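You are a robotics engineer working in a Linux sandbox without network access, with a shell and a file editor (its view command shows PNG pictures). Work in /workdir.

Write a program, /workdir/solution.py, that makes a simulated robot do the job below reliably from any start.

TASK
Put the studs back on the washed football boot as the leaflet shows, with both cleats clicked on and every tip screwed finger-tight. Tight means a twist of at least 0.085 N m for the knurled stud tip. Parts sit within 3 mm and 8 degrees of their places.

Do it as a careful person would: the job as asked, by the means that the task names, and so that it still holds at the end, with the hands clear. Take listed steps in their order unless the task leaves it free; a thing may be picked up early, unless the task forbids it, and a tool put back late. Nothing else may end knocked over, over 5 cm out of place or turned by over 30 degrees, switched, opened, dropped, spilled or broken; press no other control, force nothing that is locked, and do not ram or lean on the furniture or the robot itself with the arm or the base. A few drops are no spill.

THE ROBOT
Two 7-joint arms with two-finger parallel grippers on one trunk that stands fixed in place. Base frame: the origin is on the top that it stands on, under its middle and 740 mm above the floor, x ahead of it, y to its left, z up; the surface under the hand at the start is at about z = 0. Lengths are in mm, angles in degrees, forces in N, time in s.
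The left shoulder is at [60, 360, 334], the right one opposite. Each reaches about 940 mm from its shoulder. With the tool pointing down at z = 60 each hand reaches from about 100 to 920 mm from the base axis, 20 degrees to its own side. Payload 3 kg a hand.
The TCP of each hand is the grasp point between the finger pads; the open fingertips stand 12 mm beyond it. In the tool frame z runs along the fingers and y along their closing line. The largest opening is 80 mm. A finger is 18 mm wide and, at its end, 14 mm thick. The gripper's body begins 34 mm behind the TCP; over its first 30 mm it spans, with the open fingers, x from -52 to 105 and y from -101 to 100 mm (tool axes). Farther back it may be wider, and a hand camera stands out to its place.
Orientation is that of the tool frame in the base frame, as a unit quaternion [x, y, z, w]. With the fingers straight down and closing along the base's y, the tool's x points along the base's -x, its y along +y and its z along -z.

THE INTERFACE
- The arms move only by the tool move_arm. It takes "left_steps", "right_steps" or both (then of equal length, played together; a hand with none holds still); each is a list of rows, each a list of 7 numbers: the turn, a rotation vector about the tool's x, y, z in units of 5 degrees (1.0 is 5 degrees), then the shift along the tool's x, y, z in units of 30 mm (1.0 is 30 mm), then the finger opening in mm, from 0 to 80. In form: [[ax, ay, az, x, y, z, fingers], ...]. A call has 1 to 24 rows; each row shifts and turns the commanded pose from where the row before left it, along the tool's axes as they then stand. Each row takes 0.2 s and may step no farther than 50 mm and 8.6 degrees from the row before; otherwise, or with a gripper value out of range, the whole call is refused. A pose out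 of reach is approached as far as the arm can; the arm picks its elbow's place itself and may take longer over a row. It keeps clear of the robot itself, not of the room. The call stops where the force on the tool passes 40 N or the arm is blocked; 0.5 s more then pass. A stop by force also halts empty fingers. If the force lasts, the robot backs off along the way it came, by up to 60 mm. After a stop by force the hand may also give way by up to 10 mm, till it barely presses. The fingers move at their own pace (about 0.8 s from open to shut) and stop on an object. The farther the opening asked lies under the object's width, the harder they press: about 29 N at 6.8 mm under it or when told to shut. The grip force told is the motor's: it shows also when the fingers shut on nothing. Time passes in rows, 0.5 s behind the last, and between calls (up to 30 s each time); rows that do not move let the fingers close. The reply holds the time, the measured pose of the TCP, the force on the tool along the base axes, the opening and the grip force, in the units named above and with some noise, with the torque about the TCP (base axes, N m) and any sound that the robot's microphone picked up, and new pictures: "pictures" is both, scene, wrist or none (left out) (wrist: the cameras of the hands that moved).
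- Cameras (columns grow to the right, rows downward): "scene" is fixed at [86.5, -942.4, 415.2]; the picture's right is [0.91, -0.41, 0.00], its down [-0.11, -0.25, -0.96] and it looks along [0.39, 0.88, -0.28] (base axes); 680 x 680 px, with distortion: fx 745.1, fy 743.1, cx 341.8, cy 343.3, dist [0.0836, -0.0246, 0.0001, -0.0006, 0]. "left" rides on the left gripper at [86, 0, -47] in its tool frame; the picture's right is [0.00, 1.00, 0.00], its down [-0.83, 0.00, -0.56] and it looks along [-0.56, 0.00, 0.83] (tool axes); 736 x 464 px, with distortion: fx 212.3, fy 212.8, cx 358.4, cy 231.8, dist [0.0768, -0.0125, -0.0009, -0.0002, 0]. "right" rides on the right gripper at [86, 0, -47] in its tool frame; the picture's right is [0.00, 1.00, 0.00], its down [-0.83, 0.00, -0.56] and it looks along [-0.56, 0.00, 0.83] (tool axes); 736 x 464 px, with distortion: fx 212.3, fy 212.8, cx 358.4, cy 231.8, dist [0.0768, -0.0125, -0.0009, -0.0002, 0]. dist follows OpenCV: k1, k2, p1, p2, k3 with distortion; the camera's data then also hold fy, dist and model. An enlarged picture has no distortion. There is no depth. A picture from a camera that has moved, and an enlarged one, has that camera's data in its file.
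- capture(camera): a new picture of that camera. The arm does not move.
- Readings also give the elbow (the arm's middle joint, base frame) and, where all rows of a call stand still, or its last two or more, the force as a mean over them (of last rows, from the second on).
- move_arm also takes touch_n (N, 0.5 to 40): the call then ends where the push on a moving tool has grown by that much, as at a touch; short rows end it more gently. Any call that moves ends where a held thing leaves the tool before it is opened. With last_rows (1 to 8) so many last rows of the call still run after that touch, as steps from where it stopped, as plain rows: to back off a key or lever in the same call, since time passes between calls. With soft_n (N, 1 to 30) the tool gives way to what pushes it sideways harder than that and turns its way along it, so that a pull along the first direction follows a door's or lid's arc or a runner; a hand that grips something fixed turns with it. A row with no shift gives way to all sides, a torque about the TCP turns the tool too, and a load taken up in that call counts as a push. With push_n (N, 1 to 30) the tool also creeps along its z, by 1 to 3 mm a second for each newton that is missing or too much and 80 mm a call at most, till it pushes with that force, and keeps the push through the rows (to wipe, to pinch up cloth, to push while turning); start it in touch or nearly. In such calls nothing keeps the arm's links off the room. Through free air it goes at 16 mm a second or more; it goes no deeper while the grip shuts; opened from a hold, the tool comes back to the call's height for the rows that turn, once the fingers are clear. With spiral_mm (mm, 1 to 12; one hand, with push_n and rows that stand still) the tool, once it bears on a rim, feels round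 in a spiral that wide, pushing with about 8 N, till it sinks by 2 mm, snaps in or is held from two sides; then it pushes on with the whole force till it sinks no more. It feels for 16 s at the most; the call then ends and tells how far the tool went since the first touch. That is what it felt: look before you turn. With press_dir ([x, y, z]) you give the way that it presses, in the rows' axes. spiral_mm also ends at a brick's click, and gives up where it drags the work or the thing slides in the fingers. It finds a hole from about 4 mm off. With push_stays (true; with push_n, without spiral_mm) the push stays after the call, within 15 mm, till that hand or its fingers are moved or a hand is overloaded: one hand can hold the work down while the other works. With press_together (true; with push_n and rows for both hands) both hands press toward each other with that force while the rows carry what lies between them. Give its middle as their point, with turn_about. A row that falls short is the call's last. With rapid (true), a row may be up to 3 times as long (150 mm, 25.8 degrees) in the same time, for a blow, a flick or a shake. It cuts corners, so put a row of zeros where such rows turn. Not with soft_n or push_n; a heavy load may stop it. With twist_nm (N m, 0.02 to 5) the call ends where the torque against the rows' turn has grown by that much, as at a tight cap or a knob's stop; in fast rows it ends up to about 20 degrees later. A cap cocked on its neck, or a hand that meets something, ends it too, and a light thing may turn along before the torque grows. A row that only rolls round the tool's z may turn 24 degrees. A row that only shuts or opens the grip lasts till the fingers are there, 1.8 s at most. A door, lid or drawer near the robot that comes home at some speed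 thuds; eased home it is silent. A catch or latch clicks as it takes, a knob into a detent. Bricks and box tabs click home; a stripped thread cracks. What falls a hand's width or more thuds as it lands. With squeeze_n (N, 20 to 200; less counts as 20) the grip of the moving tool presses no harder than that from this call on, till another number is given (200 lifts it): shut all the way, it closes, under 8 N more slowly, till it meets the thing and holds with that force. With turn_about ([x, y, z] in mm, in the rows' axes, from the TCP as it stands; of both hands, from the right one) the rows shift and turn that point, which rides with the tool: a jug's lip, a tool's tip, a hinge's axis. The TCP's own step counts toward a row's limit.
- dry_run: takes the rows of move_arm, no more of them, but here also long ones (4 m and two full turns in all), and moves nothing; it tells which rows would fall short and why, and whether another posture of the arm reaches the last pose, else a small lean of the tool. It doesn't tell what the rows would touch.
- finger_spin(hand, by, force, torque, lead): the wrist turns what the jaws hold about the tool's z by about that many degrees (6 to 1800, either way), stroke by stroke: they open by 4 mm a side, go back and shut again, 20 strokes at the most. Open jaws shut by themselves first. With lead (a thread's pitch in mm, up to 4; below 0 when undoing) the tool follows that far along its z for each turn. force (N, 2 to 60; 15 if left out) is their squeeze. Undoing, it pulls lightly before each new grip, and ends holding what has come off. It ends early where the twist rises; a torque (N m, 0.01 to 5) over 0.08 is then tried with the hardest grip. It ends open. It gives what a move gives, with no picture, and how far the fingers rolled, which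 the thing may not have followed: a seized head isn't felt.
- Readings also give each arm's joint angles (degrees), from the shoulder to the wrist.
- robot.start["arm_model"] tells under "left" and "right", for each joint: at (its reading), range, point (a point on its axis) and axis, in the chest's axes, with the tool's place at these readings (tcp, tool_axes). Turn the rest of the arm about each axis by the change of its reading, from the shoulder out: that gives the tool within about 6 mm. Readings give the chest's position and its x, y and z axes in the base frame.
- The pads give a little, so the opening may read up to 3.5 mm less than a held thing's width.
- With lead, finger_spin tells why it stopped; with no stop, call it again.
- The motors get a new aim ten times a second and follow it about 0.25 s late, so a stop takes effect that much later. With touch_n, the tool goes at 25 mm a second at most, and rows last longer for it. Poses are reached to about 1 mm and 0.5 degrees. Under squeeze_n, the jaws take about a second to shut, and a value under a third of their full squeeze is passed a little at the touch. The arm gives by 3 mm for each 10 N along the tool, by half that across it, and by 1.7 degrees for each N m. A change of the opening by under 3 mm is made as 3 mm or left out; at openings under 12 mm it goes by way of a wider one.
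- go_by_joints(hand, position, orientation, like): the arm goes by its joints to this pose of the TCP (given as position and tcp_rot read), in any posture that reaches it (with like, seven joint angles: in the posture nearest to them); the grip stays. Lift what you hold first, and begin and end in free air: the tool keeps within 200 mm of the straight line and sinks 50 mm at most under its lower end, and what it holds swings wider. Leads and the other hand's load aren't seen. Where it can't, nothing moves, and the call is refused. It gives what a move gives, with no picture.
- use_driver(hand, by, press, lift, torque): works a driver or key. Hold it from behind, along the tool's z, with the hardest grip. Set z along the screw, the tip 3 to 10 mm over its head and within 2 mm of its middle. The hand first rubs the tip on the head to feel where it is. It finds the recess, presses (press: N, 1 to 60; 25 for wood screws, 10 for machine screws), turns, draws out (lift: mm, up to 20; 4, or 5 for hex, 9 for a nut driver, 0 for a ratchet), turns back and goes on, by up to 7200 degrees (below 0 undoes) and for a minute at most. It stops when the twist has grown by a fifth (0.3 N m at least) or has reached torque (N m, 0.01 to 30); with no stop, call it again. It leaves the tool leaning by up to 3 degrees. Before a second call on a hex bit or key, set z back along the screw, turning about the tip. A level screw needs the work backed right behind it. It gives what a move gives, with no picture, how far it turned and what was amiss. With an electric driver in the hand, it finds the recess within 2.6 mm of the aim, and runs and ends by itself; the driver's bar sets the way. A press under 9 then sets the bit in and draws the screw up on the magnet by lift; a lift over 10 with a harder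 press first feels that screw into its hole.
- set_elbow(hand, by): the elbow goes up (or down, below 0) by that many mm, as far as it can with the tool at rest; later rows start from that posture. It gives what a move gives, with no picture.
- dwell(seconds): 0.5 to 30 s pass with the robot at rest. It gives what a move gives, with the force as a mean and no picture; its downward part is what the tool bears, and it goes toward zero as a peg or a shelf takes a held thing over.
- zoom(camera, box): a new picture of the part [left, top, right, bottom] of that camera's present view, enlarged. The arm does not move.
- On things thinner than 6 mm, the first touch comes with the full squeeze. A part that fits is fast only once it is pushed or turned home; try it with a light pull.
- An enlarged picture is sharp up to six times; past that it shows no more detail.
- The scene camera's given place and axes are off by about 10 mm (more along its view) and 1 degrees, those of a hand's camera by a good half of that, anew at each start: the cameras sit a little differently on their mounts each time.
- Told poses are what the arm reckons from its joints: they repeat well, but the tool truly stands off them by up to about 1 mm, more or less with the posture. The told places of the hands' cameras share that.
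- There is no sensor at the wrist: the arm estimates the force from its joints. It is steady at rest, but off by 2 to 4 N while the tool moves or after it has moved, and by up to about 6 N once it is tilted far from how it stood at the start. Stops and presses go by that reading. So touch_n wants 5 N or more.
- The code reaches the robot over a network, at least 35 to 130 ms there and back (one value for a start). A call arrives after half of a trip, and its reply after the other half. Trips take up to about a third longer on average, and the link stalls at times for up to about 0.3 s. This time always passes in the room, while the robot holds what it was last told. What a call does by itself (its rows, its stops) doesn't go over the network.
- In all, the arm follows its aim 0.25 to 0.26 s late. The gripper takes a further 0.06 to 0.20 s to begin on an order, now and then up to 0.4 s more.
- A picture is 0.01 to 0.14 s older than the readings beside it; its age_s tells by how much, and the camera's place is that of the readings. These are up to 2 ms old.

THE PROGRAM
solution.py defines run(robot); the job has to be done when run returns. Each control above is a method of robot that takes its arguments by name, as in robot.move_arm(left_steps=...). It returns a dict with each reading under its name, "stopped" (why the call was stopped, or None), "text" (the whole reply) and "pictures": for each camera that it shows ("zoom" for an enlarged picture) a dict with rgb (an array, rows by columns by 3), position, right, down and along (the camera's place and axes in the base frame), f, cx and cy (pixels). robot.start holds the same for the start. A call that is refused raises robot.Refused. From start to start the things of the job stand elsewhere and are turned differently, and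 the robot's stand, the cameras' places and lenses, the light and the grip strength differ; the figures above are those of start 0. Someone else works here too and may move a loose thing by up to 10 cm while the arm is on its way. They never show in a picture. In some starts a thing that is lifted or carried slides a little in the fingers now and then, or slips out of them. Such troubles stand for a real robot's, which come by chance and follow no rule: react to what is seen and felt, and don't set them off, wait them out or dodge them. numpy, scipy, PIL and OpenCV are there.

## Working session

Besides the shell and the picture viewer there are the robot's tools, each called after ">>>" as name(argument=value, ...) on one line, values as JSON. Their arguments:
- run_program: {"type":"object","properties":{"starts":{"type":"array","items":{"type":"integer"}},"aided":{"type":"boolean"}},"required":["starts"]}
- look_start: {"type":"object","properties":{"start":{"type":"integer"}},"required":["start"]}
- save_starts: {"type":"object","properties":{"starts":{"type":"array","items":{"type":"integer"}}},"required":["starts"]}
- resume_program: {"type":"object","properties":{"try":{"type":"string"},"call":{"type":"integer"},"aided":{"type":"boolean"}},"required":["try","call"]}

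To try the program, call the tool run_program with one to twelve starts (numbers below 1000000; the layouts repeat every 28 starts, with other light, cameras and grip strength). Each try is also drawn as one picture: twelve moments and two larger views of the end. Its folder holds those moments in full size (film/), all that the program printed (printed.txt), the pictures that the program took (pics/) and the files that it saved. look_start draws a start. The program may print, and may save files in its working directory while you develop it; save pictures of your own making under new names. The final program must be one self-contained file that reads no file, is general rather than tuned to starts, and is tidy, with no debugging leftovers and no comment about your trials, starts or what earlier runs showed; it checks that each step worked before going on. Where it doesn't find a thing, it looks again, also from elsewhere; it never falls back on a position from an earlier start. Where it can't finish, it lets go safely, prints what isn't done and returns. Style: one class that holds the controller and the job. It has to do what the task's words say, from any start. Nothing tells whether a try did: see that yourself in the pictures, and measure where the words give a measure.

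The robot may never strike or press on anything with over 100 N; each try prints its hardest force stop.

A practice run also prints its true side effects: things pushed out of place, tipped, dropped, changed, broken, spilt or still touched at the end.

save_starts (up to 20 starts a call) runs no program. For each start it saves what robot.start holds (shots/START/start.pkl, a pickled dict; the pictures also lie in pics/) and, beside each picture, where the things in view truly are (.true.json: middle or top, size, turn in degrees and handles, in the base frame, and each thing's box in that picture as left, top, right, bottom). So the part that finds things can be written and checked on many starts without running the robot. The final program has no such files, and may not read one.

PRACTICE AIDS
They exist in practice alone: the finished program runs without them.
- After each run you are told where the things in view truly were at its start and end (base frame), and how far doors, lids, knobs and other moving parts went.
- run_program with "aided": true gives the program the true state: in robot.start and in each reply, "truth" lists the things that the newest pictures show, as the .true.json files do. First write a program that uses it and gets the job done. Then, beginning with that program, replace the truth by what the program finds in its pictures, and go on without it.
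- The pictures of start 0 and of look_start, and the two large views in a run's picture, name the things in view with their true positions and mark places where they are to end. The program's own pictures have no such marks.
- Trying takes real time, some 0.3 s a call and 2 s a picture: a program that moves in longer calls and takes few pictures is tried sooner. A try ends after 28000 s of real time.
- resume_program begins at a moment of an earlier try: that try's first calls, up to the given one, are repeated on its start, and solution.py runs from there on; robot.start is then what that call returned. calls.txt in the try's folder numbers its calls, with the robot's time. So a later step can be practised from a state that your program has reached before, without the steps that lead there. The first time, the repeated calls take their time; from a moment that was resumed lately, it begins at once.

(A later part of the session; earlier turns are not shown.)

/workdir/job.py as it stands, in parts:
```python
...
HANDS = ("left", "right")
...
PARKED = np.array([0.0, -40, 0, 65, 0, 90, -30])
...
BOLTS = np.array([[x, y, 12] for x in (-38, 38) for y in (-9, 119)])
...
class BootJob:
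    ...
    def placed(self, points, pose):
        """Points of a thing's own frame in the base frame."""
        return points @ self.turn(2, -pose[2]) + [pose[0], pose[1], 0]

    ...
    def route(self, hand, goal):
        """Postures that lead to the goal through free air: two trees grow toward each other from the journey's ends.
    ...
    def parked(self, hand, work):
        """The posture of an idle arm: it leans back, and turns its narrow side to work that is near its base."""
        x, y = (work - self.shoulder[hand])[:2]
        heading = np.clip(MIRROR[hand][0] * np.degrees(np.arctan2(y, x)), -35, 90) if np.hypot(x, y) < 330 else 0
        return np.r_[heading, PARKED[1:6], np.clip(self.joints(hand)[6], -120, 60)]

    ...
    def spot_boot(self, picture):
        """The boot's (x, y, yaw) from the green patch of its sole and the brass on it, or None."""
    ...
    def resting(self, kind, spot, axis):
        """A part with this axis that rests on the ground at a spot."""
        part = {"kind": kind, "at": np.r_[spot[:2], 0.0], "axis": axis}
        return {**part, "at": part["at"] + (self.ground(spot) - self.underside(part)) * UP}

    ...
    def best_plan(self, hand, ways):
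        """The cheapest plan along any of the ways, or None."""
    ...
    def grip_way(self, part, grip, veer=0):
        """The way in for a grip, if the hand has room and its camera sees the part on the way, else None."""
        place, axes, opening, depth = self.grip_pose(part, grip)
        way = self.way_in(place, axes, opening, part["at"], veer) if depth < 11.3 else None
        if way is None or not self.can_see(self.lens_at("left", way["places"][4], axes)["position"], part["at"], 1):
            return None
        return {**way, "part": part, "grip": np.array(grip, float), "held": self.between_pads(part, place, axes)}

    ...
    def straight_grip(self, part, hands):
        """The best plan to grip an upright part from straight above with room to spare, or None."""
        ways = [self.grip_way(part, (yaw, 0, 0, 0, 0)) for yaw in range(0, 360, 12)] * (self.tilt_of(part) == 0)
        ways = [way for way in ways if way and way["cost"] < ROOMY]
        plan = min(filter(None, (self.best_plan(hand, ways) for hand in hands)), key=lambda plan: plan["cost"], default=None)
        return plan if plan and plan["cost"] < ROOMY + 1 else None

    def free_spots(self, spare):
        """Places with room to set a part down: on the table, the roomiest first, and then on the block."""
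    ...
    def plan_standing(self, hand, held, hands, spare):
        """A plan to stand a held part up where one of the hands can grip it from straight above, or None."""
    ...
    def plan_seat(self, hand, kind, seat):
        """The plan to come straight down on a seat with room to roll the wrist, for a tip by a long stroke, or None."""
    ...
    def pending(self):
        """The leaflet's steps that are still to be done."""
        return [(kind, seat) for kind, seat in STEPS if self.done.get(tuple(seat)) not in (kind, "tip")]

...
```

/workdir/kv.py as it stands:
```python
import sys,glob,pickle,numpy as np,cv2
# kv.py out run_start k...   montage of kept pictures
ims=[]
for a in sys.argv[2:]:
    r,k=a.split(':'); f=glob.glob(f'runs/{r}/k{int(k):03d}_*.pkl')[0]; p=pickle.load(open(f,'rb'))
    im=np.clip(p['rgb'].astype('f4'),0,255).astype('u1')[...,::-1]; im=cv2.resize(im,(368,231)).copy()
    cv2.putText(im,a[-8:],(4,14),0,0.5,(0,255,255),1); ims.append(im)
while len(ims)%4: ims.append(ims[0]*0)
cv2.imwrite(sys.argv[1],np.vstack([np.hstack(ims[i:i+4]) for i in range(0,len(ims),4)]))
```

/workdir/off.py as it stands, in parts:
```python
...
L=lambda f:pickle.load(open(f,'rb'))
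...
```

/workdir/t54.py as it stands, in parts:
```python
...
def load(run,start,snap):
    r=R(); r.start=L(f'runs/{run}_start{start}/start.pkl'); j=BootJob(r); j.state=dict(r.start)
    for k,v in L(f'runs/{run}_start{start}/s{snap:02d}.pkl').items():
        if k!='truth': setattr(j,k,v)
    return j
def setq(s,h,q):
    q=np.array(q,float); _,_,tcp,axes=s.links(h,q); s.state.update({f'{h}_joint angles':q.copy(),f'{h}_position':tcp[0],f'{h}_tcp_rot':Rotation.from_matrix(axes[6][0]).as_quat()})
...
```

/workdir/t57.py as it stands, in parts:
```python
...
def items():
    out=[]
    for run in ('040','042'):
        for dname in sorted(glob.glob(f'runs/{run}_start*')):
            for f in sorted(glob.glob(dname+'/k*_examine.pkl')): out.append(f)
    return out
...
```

View /tmp/a.png

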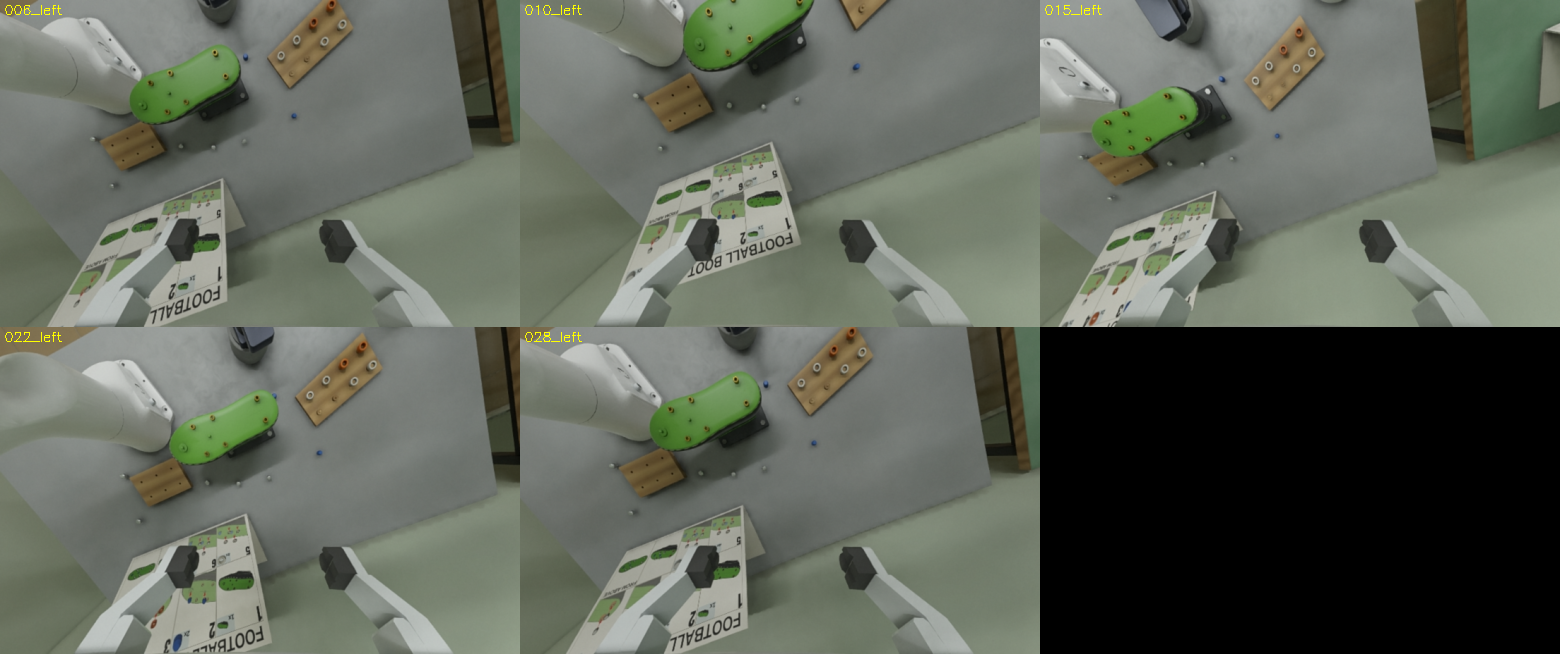

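View /tmp/b.png

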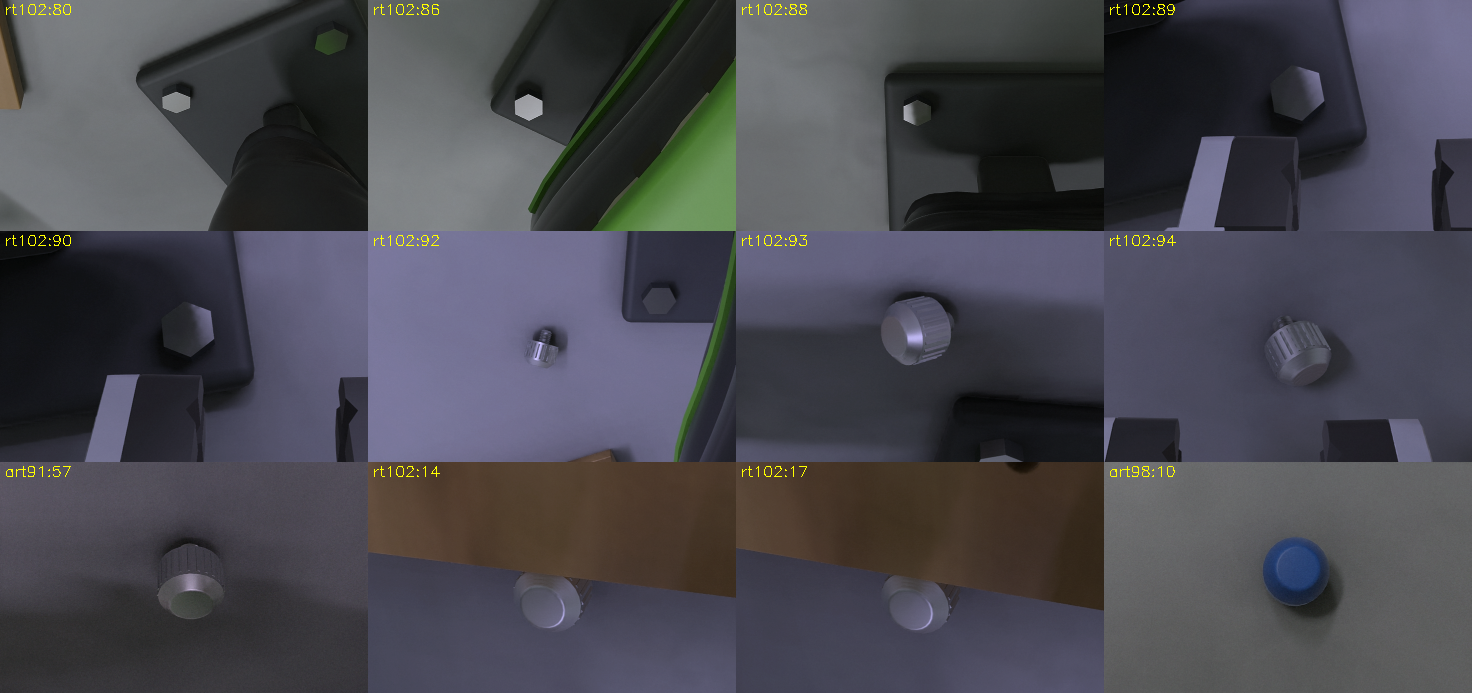

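```bash
cd /workdir && cat > t68.py <<'E'
from t54 import *
DB=L('db.pkl')
j=load('043',100,1); print(j.limits['left'].T)
m=[]
for n,d in DB.items() if isinstance(DB,dict) else enumerate(DB):
    for t in d['parts']: m.append((round(cdist([t['centre']],j.placed(BOLTS,d['boot'])).min()),n))
print(sorted(m)[:5])
p=[p for p in j.loose if abs(p['at'][0]-215)<3][0]
pl=j.best_plan('left',[j.grip_way(p,(0,-30,0,6,9))]); print(pl['door'].round(),len(pl['places']))
j.loose=[q for q in j.loose if q is not p]
setq(j,'left',pl['door']); setq(j,'right',j.parked('right',p['at'])); j.opening['left']=0
held={'kind':'cleat','at':np.array([5.5,1.5,7.4]),'axis':np.array([-.56,0,-.83])}
r=j.plan_standing('left',held,HANDS,None); print(r['part']['at'],r['door'].round(),r['cost'])
setq(j,'right',j.parked('right',r['places'][0]))
for k in range(5):
    t=time.time(); print(np.round(j.route('left',r['door'])).astype(int).tolist(),round(time.time()-t))
E
python3 t68.py
```

```text
[[-164.  -99. -164.    6. -164.  -33. -209.]
 [ 164.   99.  164.  174.  164.  179.  119.]]
[(30, 5), (34, 8), (34, 25), (36, 16), (37, 0)]
[  73.    3.   -8.  167.  -98.   27. -199.] 5
[ 160.   -149.19    7.  ] [  65.   37.    4.   88.   13.   85. -156.] 2.902636083121461
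[[9, -22, 55, 158, -149, -23, -151], [65, 37, 4, 88, 13, 85, -156]] 2
[[45, -3, 18, 164, -98, 21, -199], [-6, -41, 82, 152, -132, -20, -143], [65, 37, 4, 88, 13, 85, -156]] 2
[[58, -1, 6, 164, -115, 26, -182], [-1, -55, 78, 160, -110, -16, -157], [65, 37, 4, 88, 13, 85, -156]] 3
[[66, -1, -3, 164, -107, 22, -193], [11, -45, 66, 155, -137, -19, -139], [65, 37, 4, 88, 13, 85, -156]] 1
[[51, -4, 11, 164, -109, 20, -191], [5, -33, 79, 164, -137, -4, -136], [62, 22, -1, 110, -27, 74, -180], [65, 37, 4, 88, 13, 85, -156]] 3
```

```bash
cd /workdir && cat runs/043_start109/pics/006_left.json | tr -d ' \n' | cut -c1-420; cat > t69.py <<'E'
from t54 import *
import glob,json
for d in sorted(glob.glob('runs/043_start*')):
    st=int(d.split('start')[1]); j=load('043',st,0); out=[]
    for h in HANDS:
        for f in sorted(glob.glob(f'{d}/pics/*_{h}.png'))[1:3]:
            c=json.load(open(f[:-3]+'json')); p={**j.lens[h],**{k:np.array(c[k]) for k in ('position','right','down','along')}}
            p['rgb']=cv2.imread(f)[...,::-1]/j.tint[h]; b=j.spot_boot(p)
            out.append(None if b is None else np.round(b-j.sole[h][:3],1).tolist())
    print(st,out)
E
python3 t69.py
```

```text
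{"position":[332.2,-47.8,479.5],"right":[0.4246,0.9054,-0.0013],"down":[0.8846,-0.4146,0.2135],"along":[0.1927,-0.0918,-0.9769],"f":212.3,"cx":358.4,"cy":231.8,"fy":212.8,"dist":[0.0768,-0.0125,-0.0009,-0.0002,0],"model":"radial","age_s":0.088}
100 [[0.4, 0.1, 0.0], [-0.1, -0.5, -0.3]]
102 [[3.9, 1.4, -2.4], [2.7, 0.9, -3.3]]
103 [[-1.0, -0.1, -0.1], [-0.8, -1.2, 0.1]]
105 [[0.3, -3.4, 0.0], [0.5, -2.8, -0.0]]
107 [[-0.4, 3.3, 0.1], None, [1.0, 3.7, 0.1]]
108 [[2.6, 1.4, -3.8], [-0.2, 0.7, 0.0]]
109 [[1.3, 4.9, -0.0], None, None, [3.3, 2.6, 0.0]]
110 [None, None, [0.7, 1.0, -0.1]]
111 [[-0.4, 1.6, 0.0], [0.0, 0.7, 0.1]]
91 [[-0.0, 0.3, 0.2], [-0.4, -1.1, -0.2]]
93 [[1.3, -0.4, -0.2], [-0.1, 0.1, -0.1]]
98 [[2.5, 3.9, -4.0], [0.4, 3.5, -0.2]]
```

```bash
cd /workdir && grep -v -E "descend|offer|wriggle|bare|sight_seat|finger_spin|screw_in|click_on" runs/043_start109/log.txt | sed -n '14,400p' | sed -e "s/{'peg board.*}//" -e 's/  */ /g' | cut -c1-150 | grep -v -E "^[0-9]+ (check_grip|excess)" | awk '/RAISED/{c=16} c>0{print;c--}' | head -90
```

```text
446 travel RAISED Trouble('the cleat slipped out of the fingers') p[357.2 104.1 62.9] F[-2. -1.5 0.1] w0.0 g24.7 [ 50.3 38. 5.7 103.1 3. 65.7 11.7]
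446 put_aside RAISED Trouble('the cleat slipped out of the fingers') p[357.2 104.1 62.9] F[-2. -1.5 0.1] w0.0 g24.7
446 next_step RAISED Trouble('the cleat slipped out of the fingers') 
460 examine right -> (cleat [310.1 149.5 6.8] [0.27, -0.88, -0.39] 2.00) k17 w0.0 
460 survey [357.2 104.1 62.9] -> None t[400 11]2.0 t[ 299 -532]2.0 t[ 158 -491]2.0 t[ 277 -275]2.0 t[ 322 -188]2.0 w[ 225 -183]2.0 t[345 -92]2.0 w[208
460 plan_fetch 1 None cpu29
460 plan_fetch 1 <l [-73 50 0 -2 9] c2.5 (cleat [310.1 149.5 6.8] [0.27, -0.88, -0.39] 2.00)> cpu19
500 examine left -> (cleat [309.4 149.7 6.8] [0.29, -0.87, -0.39] 2.00) k18 w21.1 
520 put_aside left left -> None <l [] c0.1 (cleat [360. 91.3 7. ] [1.0, -0.0, 0.0] 2.00)> 
520 plan_fetch 1 None cpu29
520 plan_fetch 1 <l [ 0 50 0 -2 9] c3.0 (cleat [360. 91.3 7. ] [1.0, -0.0, 0.0] 2.00)> 
555 examine left -> (cleat [363.2 90.7 6.8] [0.92, 0.01, -0.39] 2.00) k20 w20.7 
556 plan_fetch 1 None cpu30
556 plan_fetch 1 <l [ 1 50 0 -2 9] c2.2 (cleat [363.2 90.7 6.8] [0.92, 0.01, -0.39] 2.00)> cpu14
589 examine left -> (cleat [363. 90.8 6.8] [0.92, 0.01, -0.39] 2.00) k21 w20.7 
609 put_aside left left -> None <l [] c0.1 (cleat [360. 91.3 7. ] [1.0, 0.0, 0.0] 2.00)> 
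609 plan_fetch 1 None cpu31
609 plan_fetch 1 <l [ 0 50 0 -2 9] c3.0 (cleat [360. 91.3 7. ] [1.0, 0.0, 0.0] 2.00)> 
1043 travel RAISED Trouble('the tip slipped out of the fingers') p[366.2 -20.9 116.2] F[ 1.2 -1.4 -0.6] w0.0 g25.3 [ 49.6 12.5 1.5 139.9 -1.4 27.4 -84
1043 next_step RAISED Trouble('the tip slipped out of the fingers') 
1062 examine right -> (tip [353.2 6.9 8. ] 2.00) k38 w24.5 
1069 examine right -> None k39 w24.5 
1069 survey [366.2 -20.9 116.2] -> None t[ 299 -532]2.0 t[ 158 -491]2.0 t[ 277 -275]2.0 t[ 322 -188]2.0 w[ 225 -183]2.0 t[345 -92]2.0 w[208 203]1.7 w[
1089 survey [169.1 -60. 150. ] -> None t[ 299 -532]2.0 t[ 158 -491]2.0 t[ 277 -275]2.0 t[ 322 -188]2.0 w[ 225 -183]2.0 t[345 -92]2.0 t[353 7]2.0 w[173
1089 make_good left tip [-21. 91. 150.] -> False 
1089 plan_fetch 1 None cpu27
1089 plan_fetch 6 <l [180 0 0 0 0] c1.7 (tip [ 321.6 -187.6 8. ] 2.00)> 
1130 examine left -> (tip [ 321.4 -187.8 8. ] 2.00) k40 w21.1 
1253 next_step -> None DONE boot[ 190.7 -150.6 0.2] cpu42
1253 plan_fetch 1 None cpu29
1253 plan_fetch 5 <l [144 0 0 0 0] c1.1 (tip [344.6 -92.4 8. ] 2.00)> 
1293 examine left -> (tip [344.1 -92.9 8. ] 2.00) k43 w21.1 
1409 next_step -> None DONE boot[ 191.8 -151.7 0.2] cpu42
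1409 plan_fetch 1 None cpu25
1409 plan_fetch 5 <r [256 0 0 0 0] c0.5 (white [172.8 140.5 19.5] 1.73)> cpu16
2077 travel RAISED Trouble('the tip slipped out of the fingers') p[318.8 -98.7 247.1] F[ 0.1 -0.4 0.1] w0.0 g25.2 [ 91. 2.7 -30.2 129.1 0.1 48.2 -19.3
2077 next_step RAISED Trouble('the tip slipped out of the fingers') 
2094 examine left -> (tip [ 352. -120.1 6.8] [-0.86, 0.51, 0.0] 2.00) k69 w0.0 
2101 examine left -> None k70 w0.0 
2101 survey [318.8 -98.7 247.1] -> None t[ 158 -491]2.0 t[ 277 -275]2.0 w[ 225 -183]2.0 t[353 7]2.0 t[ 352 -120]2.0 cpu6
2121 survey [ 162.2 -158.6 146.4] -> None t[ 158 -491]2.0 t[ 277 -275]2.0 w[ 225 -183]2.0 t[353 7]2.0 t[ 352 -120]2.0 
2121 make_good left tip [-28. -5. 146.4] -> False 
2121 plan_fetch 4 <r [280 30 0 6 9] c4.0 (tip [ 158.1 -491.4 8. ] 2.00)> 
2143 examine right -> (tip [ 157.9 -491.5 8. ] 2.00) k71 w20.7 
2177 put_aside right left -> None <r [] c0.1 (tip [440. 6.8 8. ] 2.00)> 
2177 plan_fetch 4 <l [228 0 0 0 0] c0.0 (tip [440. 6.8 8. ] 2.00)> 
2194 examine left -> (tip [441.6 7. 8. ] 2.00) k73 w21.1 
2314 next_step -> None DONE boot[ 192. -152.1 0.2] cpu20
2314 plan_fetch 3 <l [152 -8 0 -6 9] c0.9 (tip [ 277.5 -275.3 8. ] 2.00)> 
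2326 examine left -> (tip [ 277.8 -276.5 8. ] 2.00) k76 w21.1 
2351 put_aside left left -> None <l [] c0.0 (tip [440. 7.9 8. ] 2.00)> 
2351 plan_fetch 3 <l [228 0 0 0 0] c0.0 (tip [440. 7.9 8. ] 2.00)> 
2364 leave RAISED Trouble('the tip slipped out of the fingers') p[440.3 7.5 68.5] F[ 0.8 -0.1 0.3] w0.0 g24.8 [ 38.7 23. 3.7 133.2 -3.6 23.8 -86.4]
2364 pick RAISED Trouble('the tip slipped out of the fingers') p[440.3 7.5 68.5] F[ 0.8 -0.1 0.3] w0.0 g24.8 [ 38.7 23. 3.7 133.2 -3.6 23.8 -86.4]
2364 next_step RAISED Trouble('the tip slipped out of the fingers') 
2377 examine left -> None k79 w0.0 
2390 examine right -> (tip [467.3 -34.6 6.8] [-0.52, 0.85, 0.0] 2.00) k80 w20.7 
2390 survey [440.3 7.5 68.5] -> None w[ 225 -183]2.0 t[353 7]2.0 t[ 352 -120]2.0 t[467 -35]2.0 cpu5
2390 plan_fetch 3 <r [64 37 0 -6 9] c0.0 (tip [353.2 6.9 8. ] 2.00)> cpu101
2427 examine right -> (tip [353. 6.7 8. ] 2.00) k81 w20.7 
2452 put_aside right left -> None <r [] c4.7 (tip [360. 47.9 8.8] [0.35, 0.61, -0.71] 2.00)> 
2452 plan_fetch 3 <l [60 -8 0 1 9] c1.1 (tip [360. 47.9 8.8] [0.35, 0.61, -0.71] 2.00)> cpu447
2499 examine left -> (tip [356.1 45.6 6.8] [0.47, 0.88, 0.0] 2.00) k83 w21.1 
2501 plan_fetch 3 <r [121 50 0 -2 9] c3.6 (tip [467.3 -34.6 6.8] [-0.52, 0.85, 0.0] 2.00)> cpu730
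2547 examine right -> (tip [467.3 -34.4 6.8] [-0.52, 0.85, 0.0] 2.00) k84 w20.7 
2574 put_aside right left -> None <r [] c1.3 (tip [400. -32.1 8. ] 2.00)> 
2574 plan_fetch 3 <l [156 0 0 0 0] c0.1 (tip [400. -32.1 8. ] 2.00)> 
2593 examine left -> (tip [400.9 -31.4 8. ] 2.00) k86 w21.1 
2715 next_step -> None DONE boot[ 192.5 -150.5 0.2] cpu1292
2715 plan_fetch 2 <r [62 50 0 -2 9] c2.9 (tip [356.1 45.6 6.8] [0.47, 0.88, 0.0] 2.00)> cpu629
```

```bash
cd /workdir && sed -n '/^4[0-9][0-9] /p;/^[56][0-9][0-9] /p;/^7[0-9][0-9] /p' runs/043_start109/log.txt | grep -v -E "descend|offer|wriggle|bare|sight_seat|None cpu" | sed -e "s/{'peg board.*}//" -e 's/  */ /g' | cut -c1-135 | head -44; echo ...; awk '$1>=2700' runs/043_start109/log.txt | grep -E "plan_fetch|put_aside|examine|check_grip" | sed -e 's/  */ /g' | cut -c1-135
```

```text
434 examine right -> (cleat [143.4 9.5 7. ] 2.00) k15 w20.7 
444 check_grip right -> (cleat [-3.1 0.1 6.9] [0.46, 0.0, -0.89] 0.68) k16 w12.9 
446 travel RAISED Trouble('the cleat slipped out of the fingers') p[357.2 104.1 62.9] F[-2. -1.5 0.1] w0.0 g24.7 [ 50.3 38. 5.7 103.1 3
446 put_aside RAISED Trouble('the cleat slipped out of the fingers') p[357.2 104.1 62.9] F[-2. -1.5 0.1] w0.0 g24.7
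446 next_step RAISED Trouble('the cleat slipped out of the fingers') 
460 examine right -> (cleat [310.1 149.5 6.8] [0.27, -0.88, -0.39] 2.00) k17 w0.0 
460 survey [357.2 104.1 62.9] -> None t[400 11]2.0 t[ 299 -532]2.0 t[ 158 -491]2.0 t[ 277 -275]2.0 t[ 322 -188]2.0 w[ 225 -183]2.0 t[34
460 plan_fetch 1 <l [-73 50 0 -2 9] c2.5 (cleat [310.1 149.5 6.8] [0.27, -0.88, -0.39] 2.00)> cpu19
500 examine left -> (cleat [309.4 149.7 6.8] [0.29, -0.87, -0.39] 2.00) k18 w21.1 
509 check_grip left -> (cleat [-5. 0.4 8. ] [-0.89, -0.0, -0.46] 0.57) k19 w12.9 
520 put_aside left left -> None <l [] c0.1 (cleat [360. 91.3 7. ] [1.0, -0.0, 0.0] 2.00)> 
520 plan_fetch 1 <l [ 0 50 0 -2 9] c3.0 (cleat [360. 91.3 7. ] [1.0, -0.0, 0.0] 2.00)> 
555 examine left -> (cleat [363.2 90.7 6.8] [0.92, 0.01, -0.39] 2.00) k20 w20.7 
556 plan_fetch 1 <l [ 1 50 0 -2 9] c2.2 (cleat [363.2 90.7 6.8] [0.92, 0.01, -0.39] 2.00)> cpu14
589 examine left -> (cleat [363. 90.8 6.8] [0.92, 0.01, -0.39] 2.00) k21 w20.7 
598 check_grip left -> (cleat [-6.3 -0. 7.7] [-0.89, 0.0, -0.46] 0.59) k22 w12.9 
609 put_aside left left -> None <l [] c0.1 (cleat [360. 91.3 7. ] [1.0, 0.0, 0.0] 2.00)> 
609 plan_fetch 1 <l [ 0 50 0 -2 9] c3.0 (cleat [360. 91.3 7. ] [1.0, 0.0, 0.0] 2.00)> 
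643 examine left -> (cleat [362.4 91.5 6.8] [0.92, 0.01, -0.39] 2.00) k23 w20.7 
645 plan_fetch 1 <l [ 0 50 0 -2 9] c2.2 (cleat [362.4 91.5 6.8] [0.92, 0.01, -0.39] 2.00)> cpu16
677 examine left -> (cleat [362.2 91.1 6.8] [0.92, -0.04, -0.39] 2.00) k24 w20.7 
686 check_grip left -> (cleat [-5.9 -0.2 8.2] [-0.84, 0.0, -0.53] 0.61) k25 w12.9 
701 put_aside left left -> None <l [] c0.5 (cleat [360. 91.3 7. ] 2.00)> 
701 plan_fetch 1 <l [228 0 0 0 0] c0.0 (cleat [360. 91.3 7. ] 2.00)> 
736 examine left -> (cleat [368.1 93.2 7. ] 2.00) k26 w20.7 
752 check_grip left -> (cleat [-0.7 0.5 6.4] 0.68) k27 w12.9 
768 excess left cleat [ -3. -90. 147.3] -> 0.8 
772 ! move_arm ['heard: snap'] None
773 click_on left [ -3. -90. 147.3] -> None p[ 187.6 -240.1 168.9] F[ 1.9 -1.1 1.8] w0.0 g25.2 
778 excess left cleat [ -3. -90. 147.3] -> -0.3 
779 next_step -> None DONE boot[ 190.6 -149.9 0.2] cpu295
779 plan_fetch 2 <r [120 0 0 0 0] c0.4 (orange [159.4 189.1 21. ] 1.61)> 
...
2715 plan_fetch 2 <r [62 50 0 -2 9] c2.9 (tip [356.1 45.6 6.8] [0.47, 0.88, 0.0] 2.00)> cpu629
2756 examine right -> (tip [356.9 46.2 6.8] [0.51, 0.86, 0.0] 2.00) k89 w20.4 
2765 check_grip right -> (tip [-2. -0.6 11.1] [-0.64, -0.0, -0.77] 0.55) k90 w12.6 
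2783 put_aside right left -> None <r [] c1.8 (tip [400. 9.5 8. ] 2.00)> 
2783 plan_fetch 2 <l [192 0 0 0 0] c0.0 (tip [400. 9.5 8. ] 2.00)> 
2803 examine left -> (tip [401.5 10.2 8. ] 2.00) k91 w21.1 
2820 check_grip left -> (tip [-0.9 0.3 11.2] 0.64) k92 w12.2 
2980 plan_fetch 1 <l [149 16 0 -2 9] c3.4 (tip [ 352. -120.1 6.8] [-0.86, 0.51, 0.0] 2.00)> cpu14
3008 examine left -> (tip [ 351.7 -121. 6.8] [-0.87, 0.49, 0.0] 2.00) k94 w21.1 
3017 check_grip left -> (tip [0.8 0.1 9.2] [-0.96, -0.0, -0.27] 0.66) k95 w12.6 
3032 put_aside left left -> None <l [] c0.0 (tip [400. 11.7 6.8] [1.0, -0.0, 0.0] 2.00)> 
3032 plan_fetch 1 <l [ 0 44 0 -2 9] c1.1 (tip [400. 11.7 6.8] [1.0, -0.0, 0.0] 2.00)> 
3038 examine left -> (tip [402.1 9. 6.8] [1.0, 0.02, 0.0] 2.00) k96 w20.7 
3047 check_grip left -> (tip [-0.6 -0.6 10.5] [-0.72, 0.0, -0.7] 0.58) k97 w12.6 
3065 put_aside left left -> None <l [] c5.9 (tip [ 259.1 -336.2 26. ] 2.00)> 
3065 plan_fetch 1 <l [156 0 0 0 0] c4.3 (tip [ 259.1 -336.2 26. ] 2.00)> 
3071 examine left -> (tip [ 260.4 -337.6 26. ] 2.00) k98 w20.7 
3093 check_grip left -> (tip [-0.7 -0.4 11. ] 0.66) k99 w12.2 
```

```bash
cd /workdir && grep -E "survey" runs/043_start109/log.txt | grep -o -E "^[0-9]+|\{.*\}" | paste - - | cut -c1-150; grep -E "examine.*white \[ ?22[0-9]" runs/043_start109/log.txt | cut -c1-150; awk '$1>=2427 && $1<=2455' runs/043_start109/log.txt | cut -c1-170; ls runs/043_start109/s*.pkl | tail -4; cat > t70.py <<'E'
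from t54 import *
j=load('043',109,11); print(j.done.values(), [(p['kind'],p['at'].round()) for p in j.loose])
j.loose=[p for p in j.loose if p['kind']=='white' or abs(p['at'][0]-353)<3]+[{**j.resting('tip',np.array([467.3,-34.6,7]),np.array([-.52,.85,0])),'merit':2}]
for h in HANDS: setq(j,h,PARKED)
kind,seat=j.pending()[0]; print(seat,{h:(lambda p:p and round(p['cost'],1))(j.plan_seat(h,kind,seat)) for h in HANDS})
p=[p for p in j.loose if abs(p['at'][1]-7)<3][0]
print(p,[ (pl['hand'],pl['places'][0].round()) for pl in j.failed])
for h in HANDS:
    s=j.straight_grip(p,[h]); print(h,s and s['cost'])
print(np.round(j.free_spots(None)).tolist())
E
python3 t70.py
```

```text
231	{'peg board': '[191.2 171.  106.1]', 'block': '[ 221.4 -399.1   90. ]'}
460	{'peg board': '[191.4 171.3 105.9]', 'block': '[ 221.4 -399.1   90. ]'}
1069	{'peg board': '[191.4 171.3 105.9]', 'block': '[ 221.4 -399.1   90. ]'}
1089	{'peg board': '[190.8 171.  105.9]', 'block': '[ 221.4 -399.1   90. ]'}
2101	{'peg board': '[190.8 171.  105.9]', 'block': '[ 220.6 -398.7   90. ]'}
2121	{'peg board': '[190.8 171.  105.9]', 'block': '[ 221.1 -400.2   90. ]'}
2390	{'peg board': '[190.8 171.  105.9]', 'block': '[ 221.1 -400.2   90. ]'}
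188   examine left -> (white [ 224.8 -182.6    8.9] [0.02, -1.0, 0.0] 2.00) k5 w79.9  
2427   examine right -> (tip [353.    6.7   8. ]  2.00) k81 w20.7  
2433     descend [ 0.3 -0.8  0.2] 
2436    check_grip right -> (tip [-5.  -0.5  7.7] [-0.61, -0.0, 0.79] 0.69) k82 w12.6  
2452   put_aside right left -> None <r [] c4.7 (tip [360.   47.9   8.8] [0.35, 0.61, -0.71] 2.00)> 
2452   plan_fetch 3 <l [60 -8  0  1  9] c1.1 (tip [360.   47.9   8.8] [0.35, 0.61, -0.71] 2.00)> cpu447
runs/043_start109/s12.pkl
runs/043_start109/s13.pkl
runs/043_start109/s14.pkl
runs/043_start109/start.pkl
dict_values(['cleat', 'cleat', 'tip', 'tip', 'tip', 'white', 'white', 'white']) [('tip', array([ 277., -275.,    8.])), ('white', array([ 225., -183.,    9.])), ('tip', array([353.,   7.,   8.])), ('tip', array([ 352., -120.,    7.]))]
[ 28.   -5.  146.4] {'left': np.float64(0.0), 'right': None}
{'kind': 'tip', 'at': array([353.2 ,   6.87,   8.  ]), 'axis': array([ 0.,  0., -1.]), 'merit': 2.0} [('right', array([360.,  92.,  15.])), ('left', array([169., -60., 162.])), ('left', array([ 162., -159.,  158.]))]
left None
right None
[[360.0, 88.0, 5.0], [400.0, 88.0, 5.0], [480.0, 48.0, 5.0], [320.0, 168.0, 5.0], [360.0, 168.0, 5.0], [520.0, 48.0, 5.0], [320.0, 208.0, 5.0], [320.0, 128.0, 5.0], [360.0, 208.0, 5.0], [440.0, 168.0, 5.0], [400.0, 208.0, 5.0], [400.0, -72.0, 5.0], [480.0, 168.0, 5.0], [440.0, 208.0, 5.0], [400.0, 48.0, 5.0], [320.0, 288.0, 5.0], [520.0, 8.0, 5.0], [320.0, 48.0, 5.0], [440.0, 248.0, 5.0], [400.0, 288.0, 5.0], [560.0, 8.0, 5.0], [320.0, 328.0, 5.0], [360.0, 328.0, 5.0], [440.0, 288.0, 5.0], [259.0, -464.0, 45.0], [221.0, -464.0, 45.0], [183.0, -464.0, 45.0], [259.0, -425.0, 45.0], [183.0, -425.0, 45.0], [259.0, -375.0, 45.0], [183.0, -375.0, 45.0], [259.0, -336.0, 45.0],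 [221.0, -336.0, 45.0], [183.0, -336.0, 45.0]]
```

```bash
cd /workdir && grep -h -E "examine" runs/043_start*/log.txt | grep -c . ; for d in runs/043_start*; do echo -n "${d#runs/043_}: "; grep -E " survey " $d/log.txt | head -1 | sed -e 's/.*}//' | grep -o -E "[a-z]\[" | sort | uniq -c | tr -d '\n[ '; echo; done; python3 kv.py /tmp/b.png 043_start109:{5,17,39,79}; sed -n '/^1440/,$p' runs/043_start91/log.txt | grep -E "examine|survey" | sed -e "s/{'peg board.*}//" | cut -c1-130 | head
```

```text
450
start100: 2c2o6t5w
start102: 2c2o6t5w
start103: 2c2o6t4w
start105: 2c2o6t4w
start107: 2c2o6t4w
start108: 2c2o6t4w
start109: 2c2o6t5w
start110: 2c2o6t4w
start111: 2c2o6t5w
start91: 2c2o8t4w
start93: 2c2o6t4w
start98: 2c2o6t4w
1459   examine right -> (tip [383.5 -48.4   8. ]  2.00) k58 w21.1  
1502   examine left -> (tip [160.5   8.5   8. ]  2.00) k60 w21.1  
1627   examine left -> None k63 w21.1  
1647    examine left -> None k64 w21.1  
1651    examine left -> (tip [138.9 -29.9   8.8] [0.64, -0.3, -0.71] 2.00) k65 w21.1  
1651   survey [207.7 -63.5   8. ] -> None  t[139 -30]2.0 
1675   examine right -> (tip [140.4 -30.2   8.8] [0.65, -0.28, -0.71] 2.00) k66 w20.5  
1707   examine right -> (tip [ 358.1 -349.3    6.8] [-0.51, -0.86, 0.0] 2.00) k68 w20.5  
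1747   examine left -> (tip [ 354.3 -266.8   26. ]  2.00) k70 w21.1  
```

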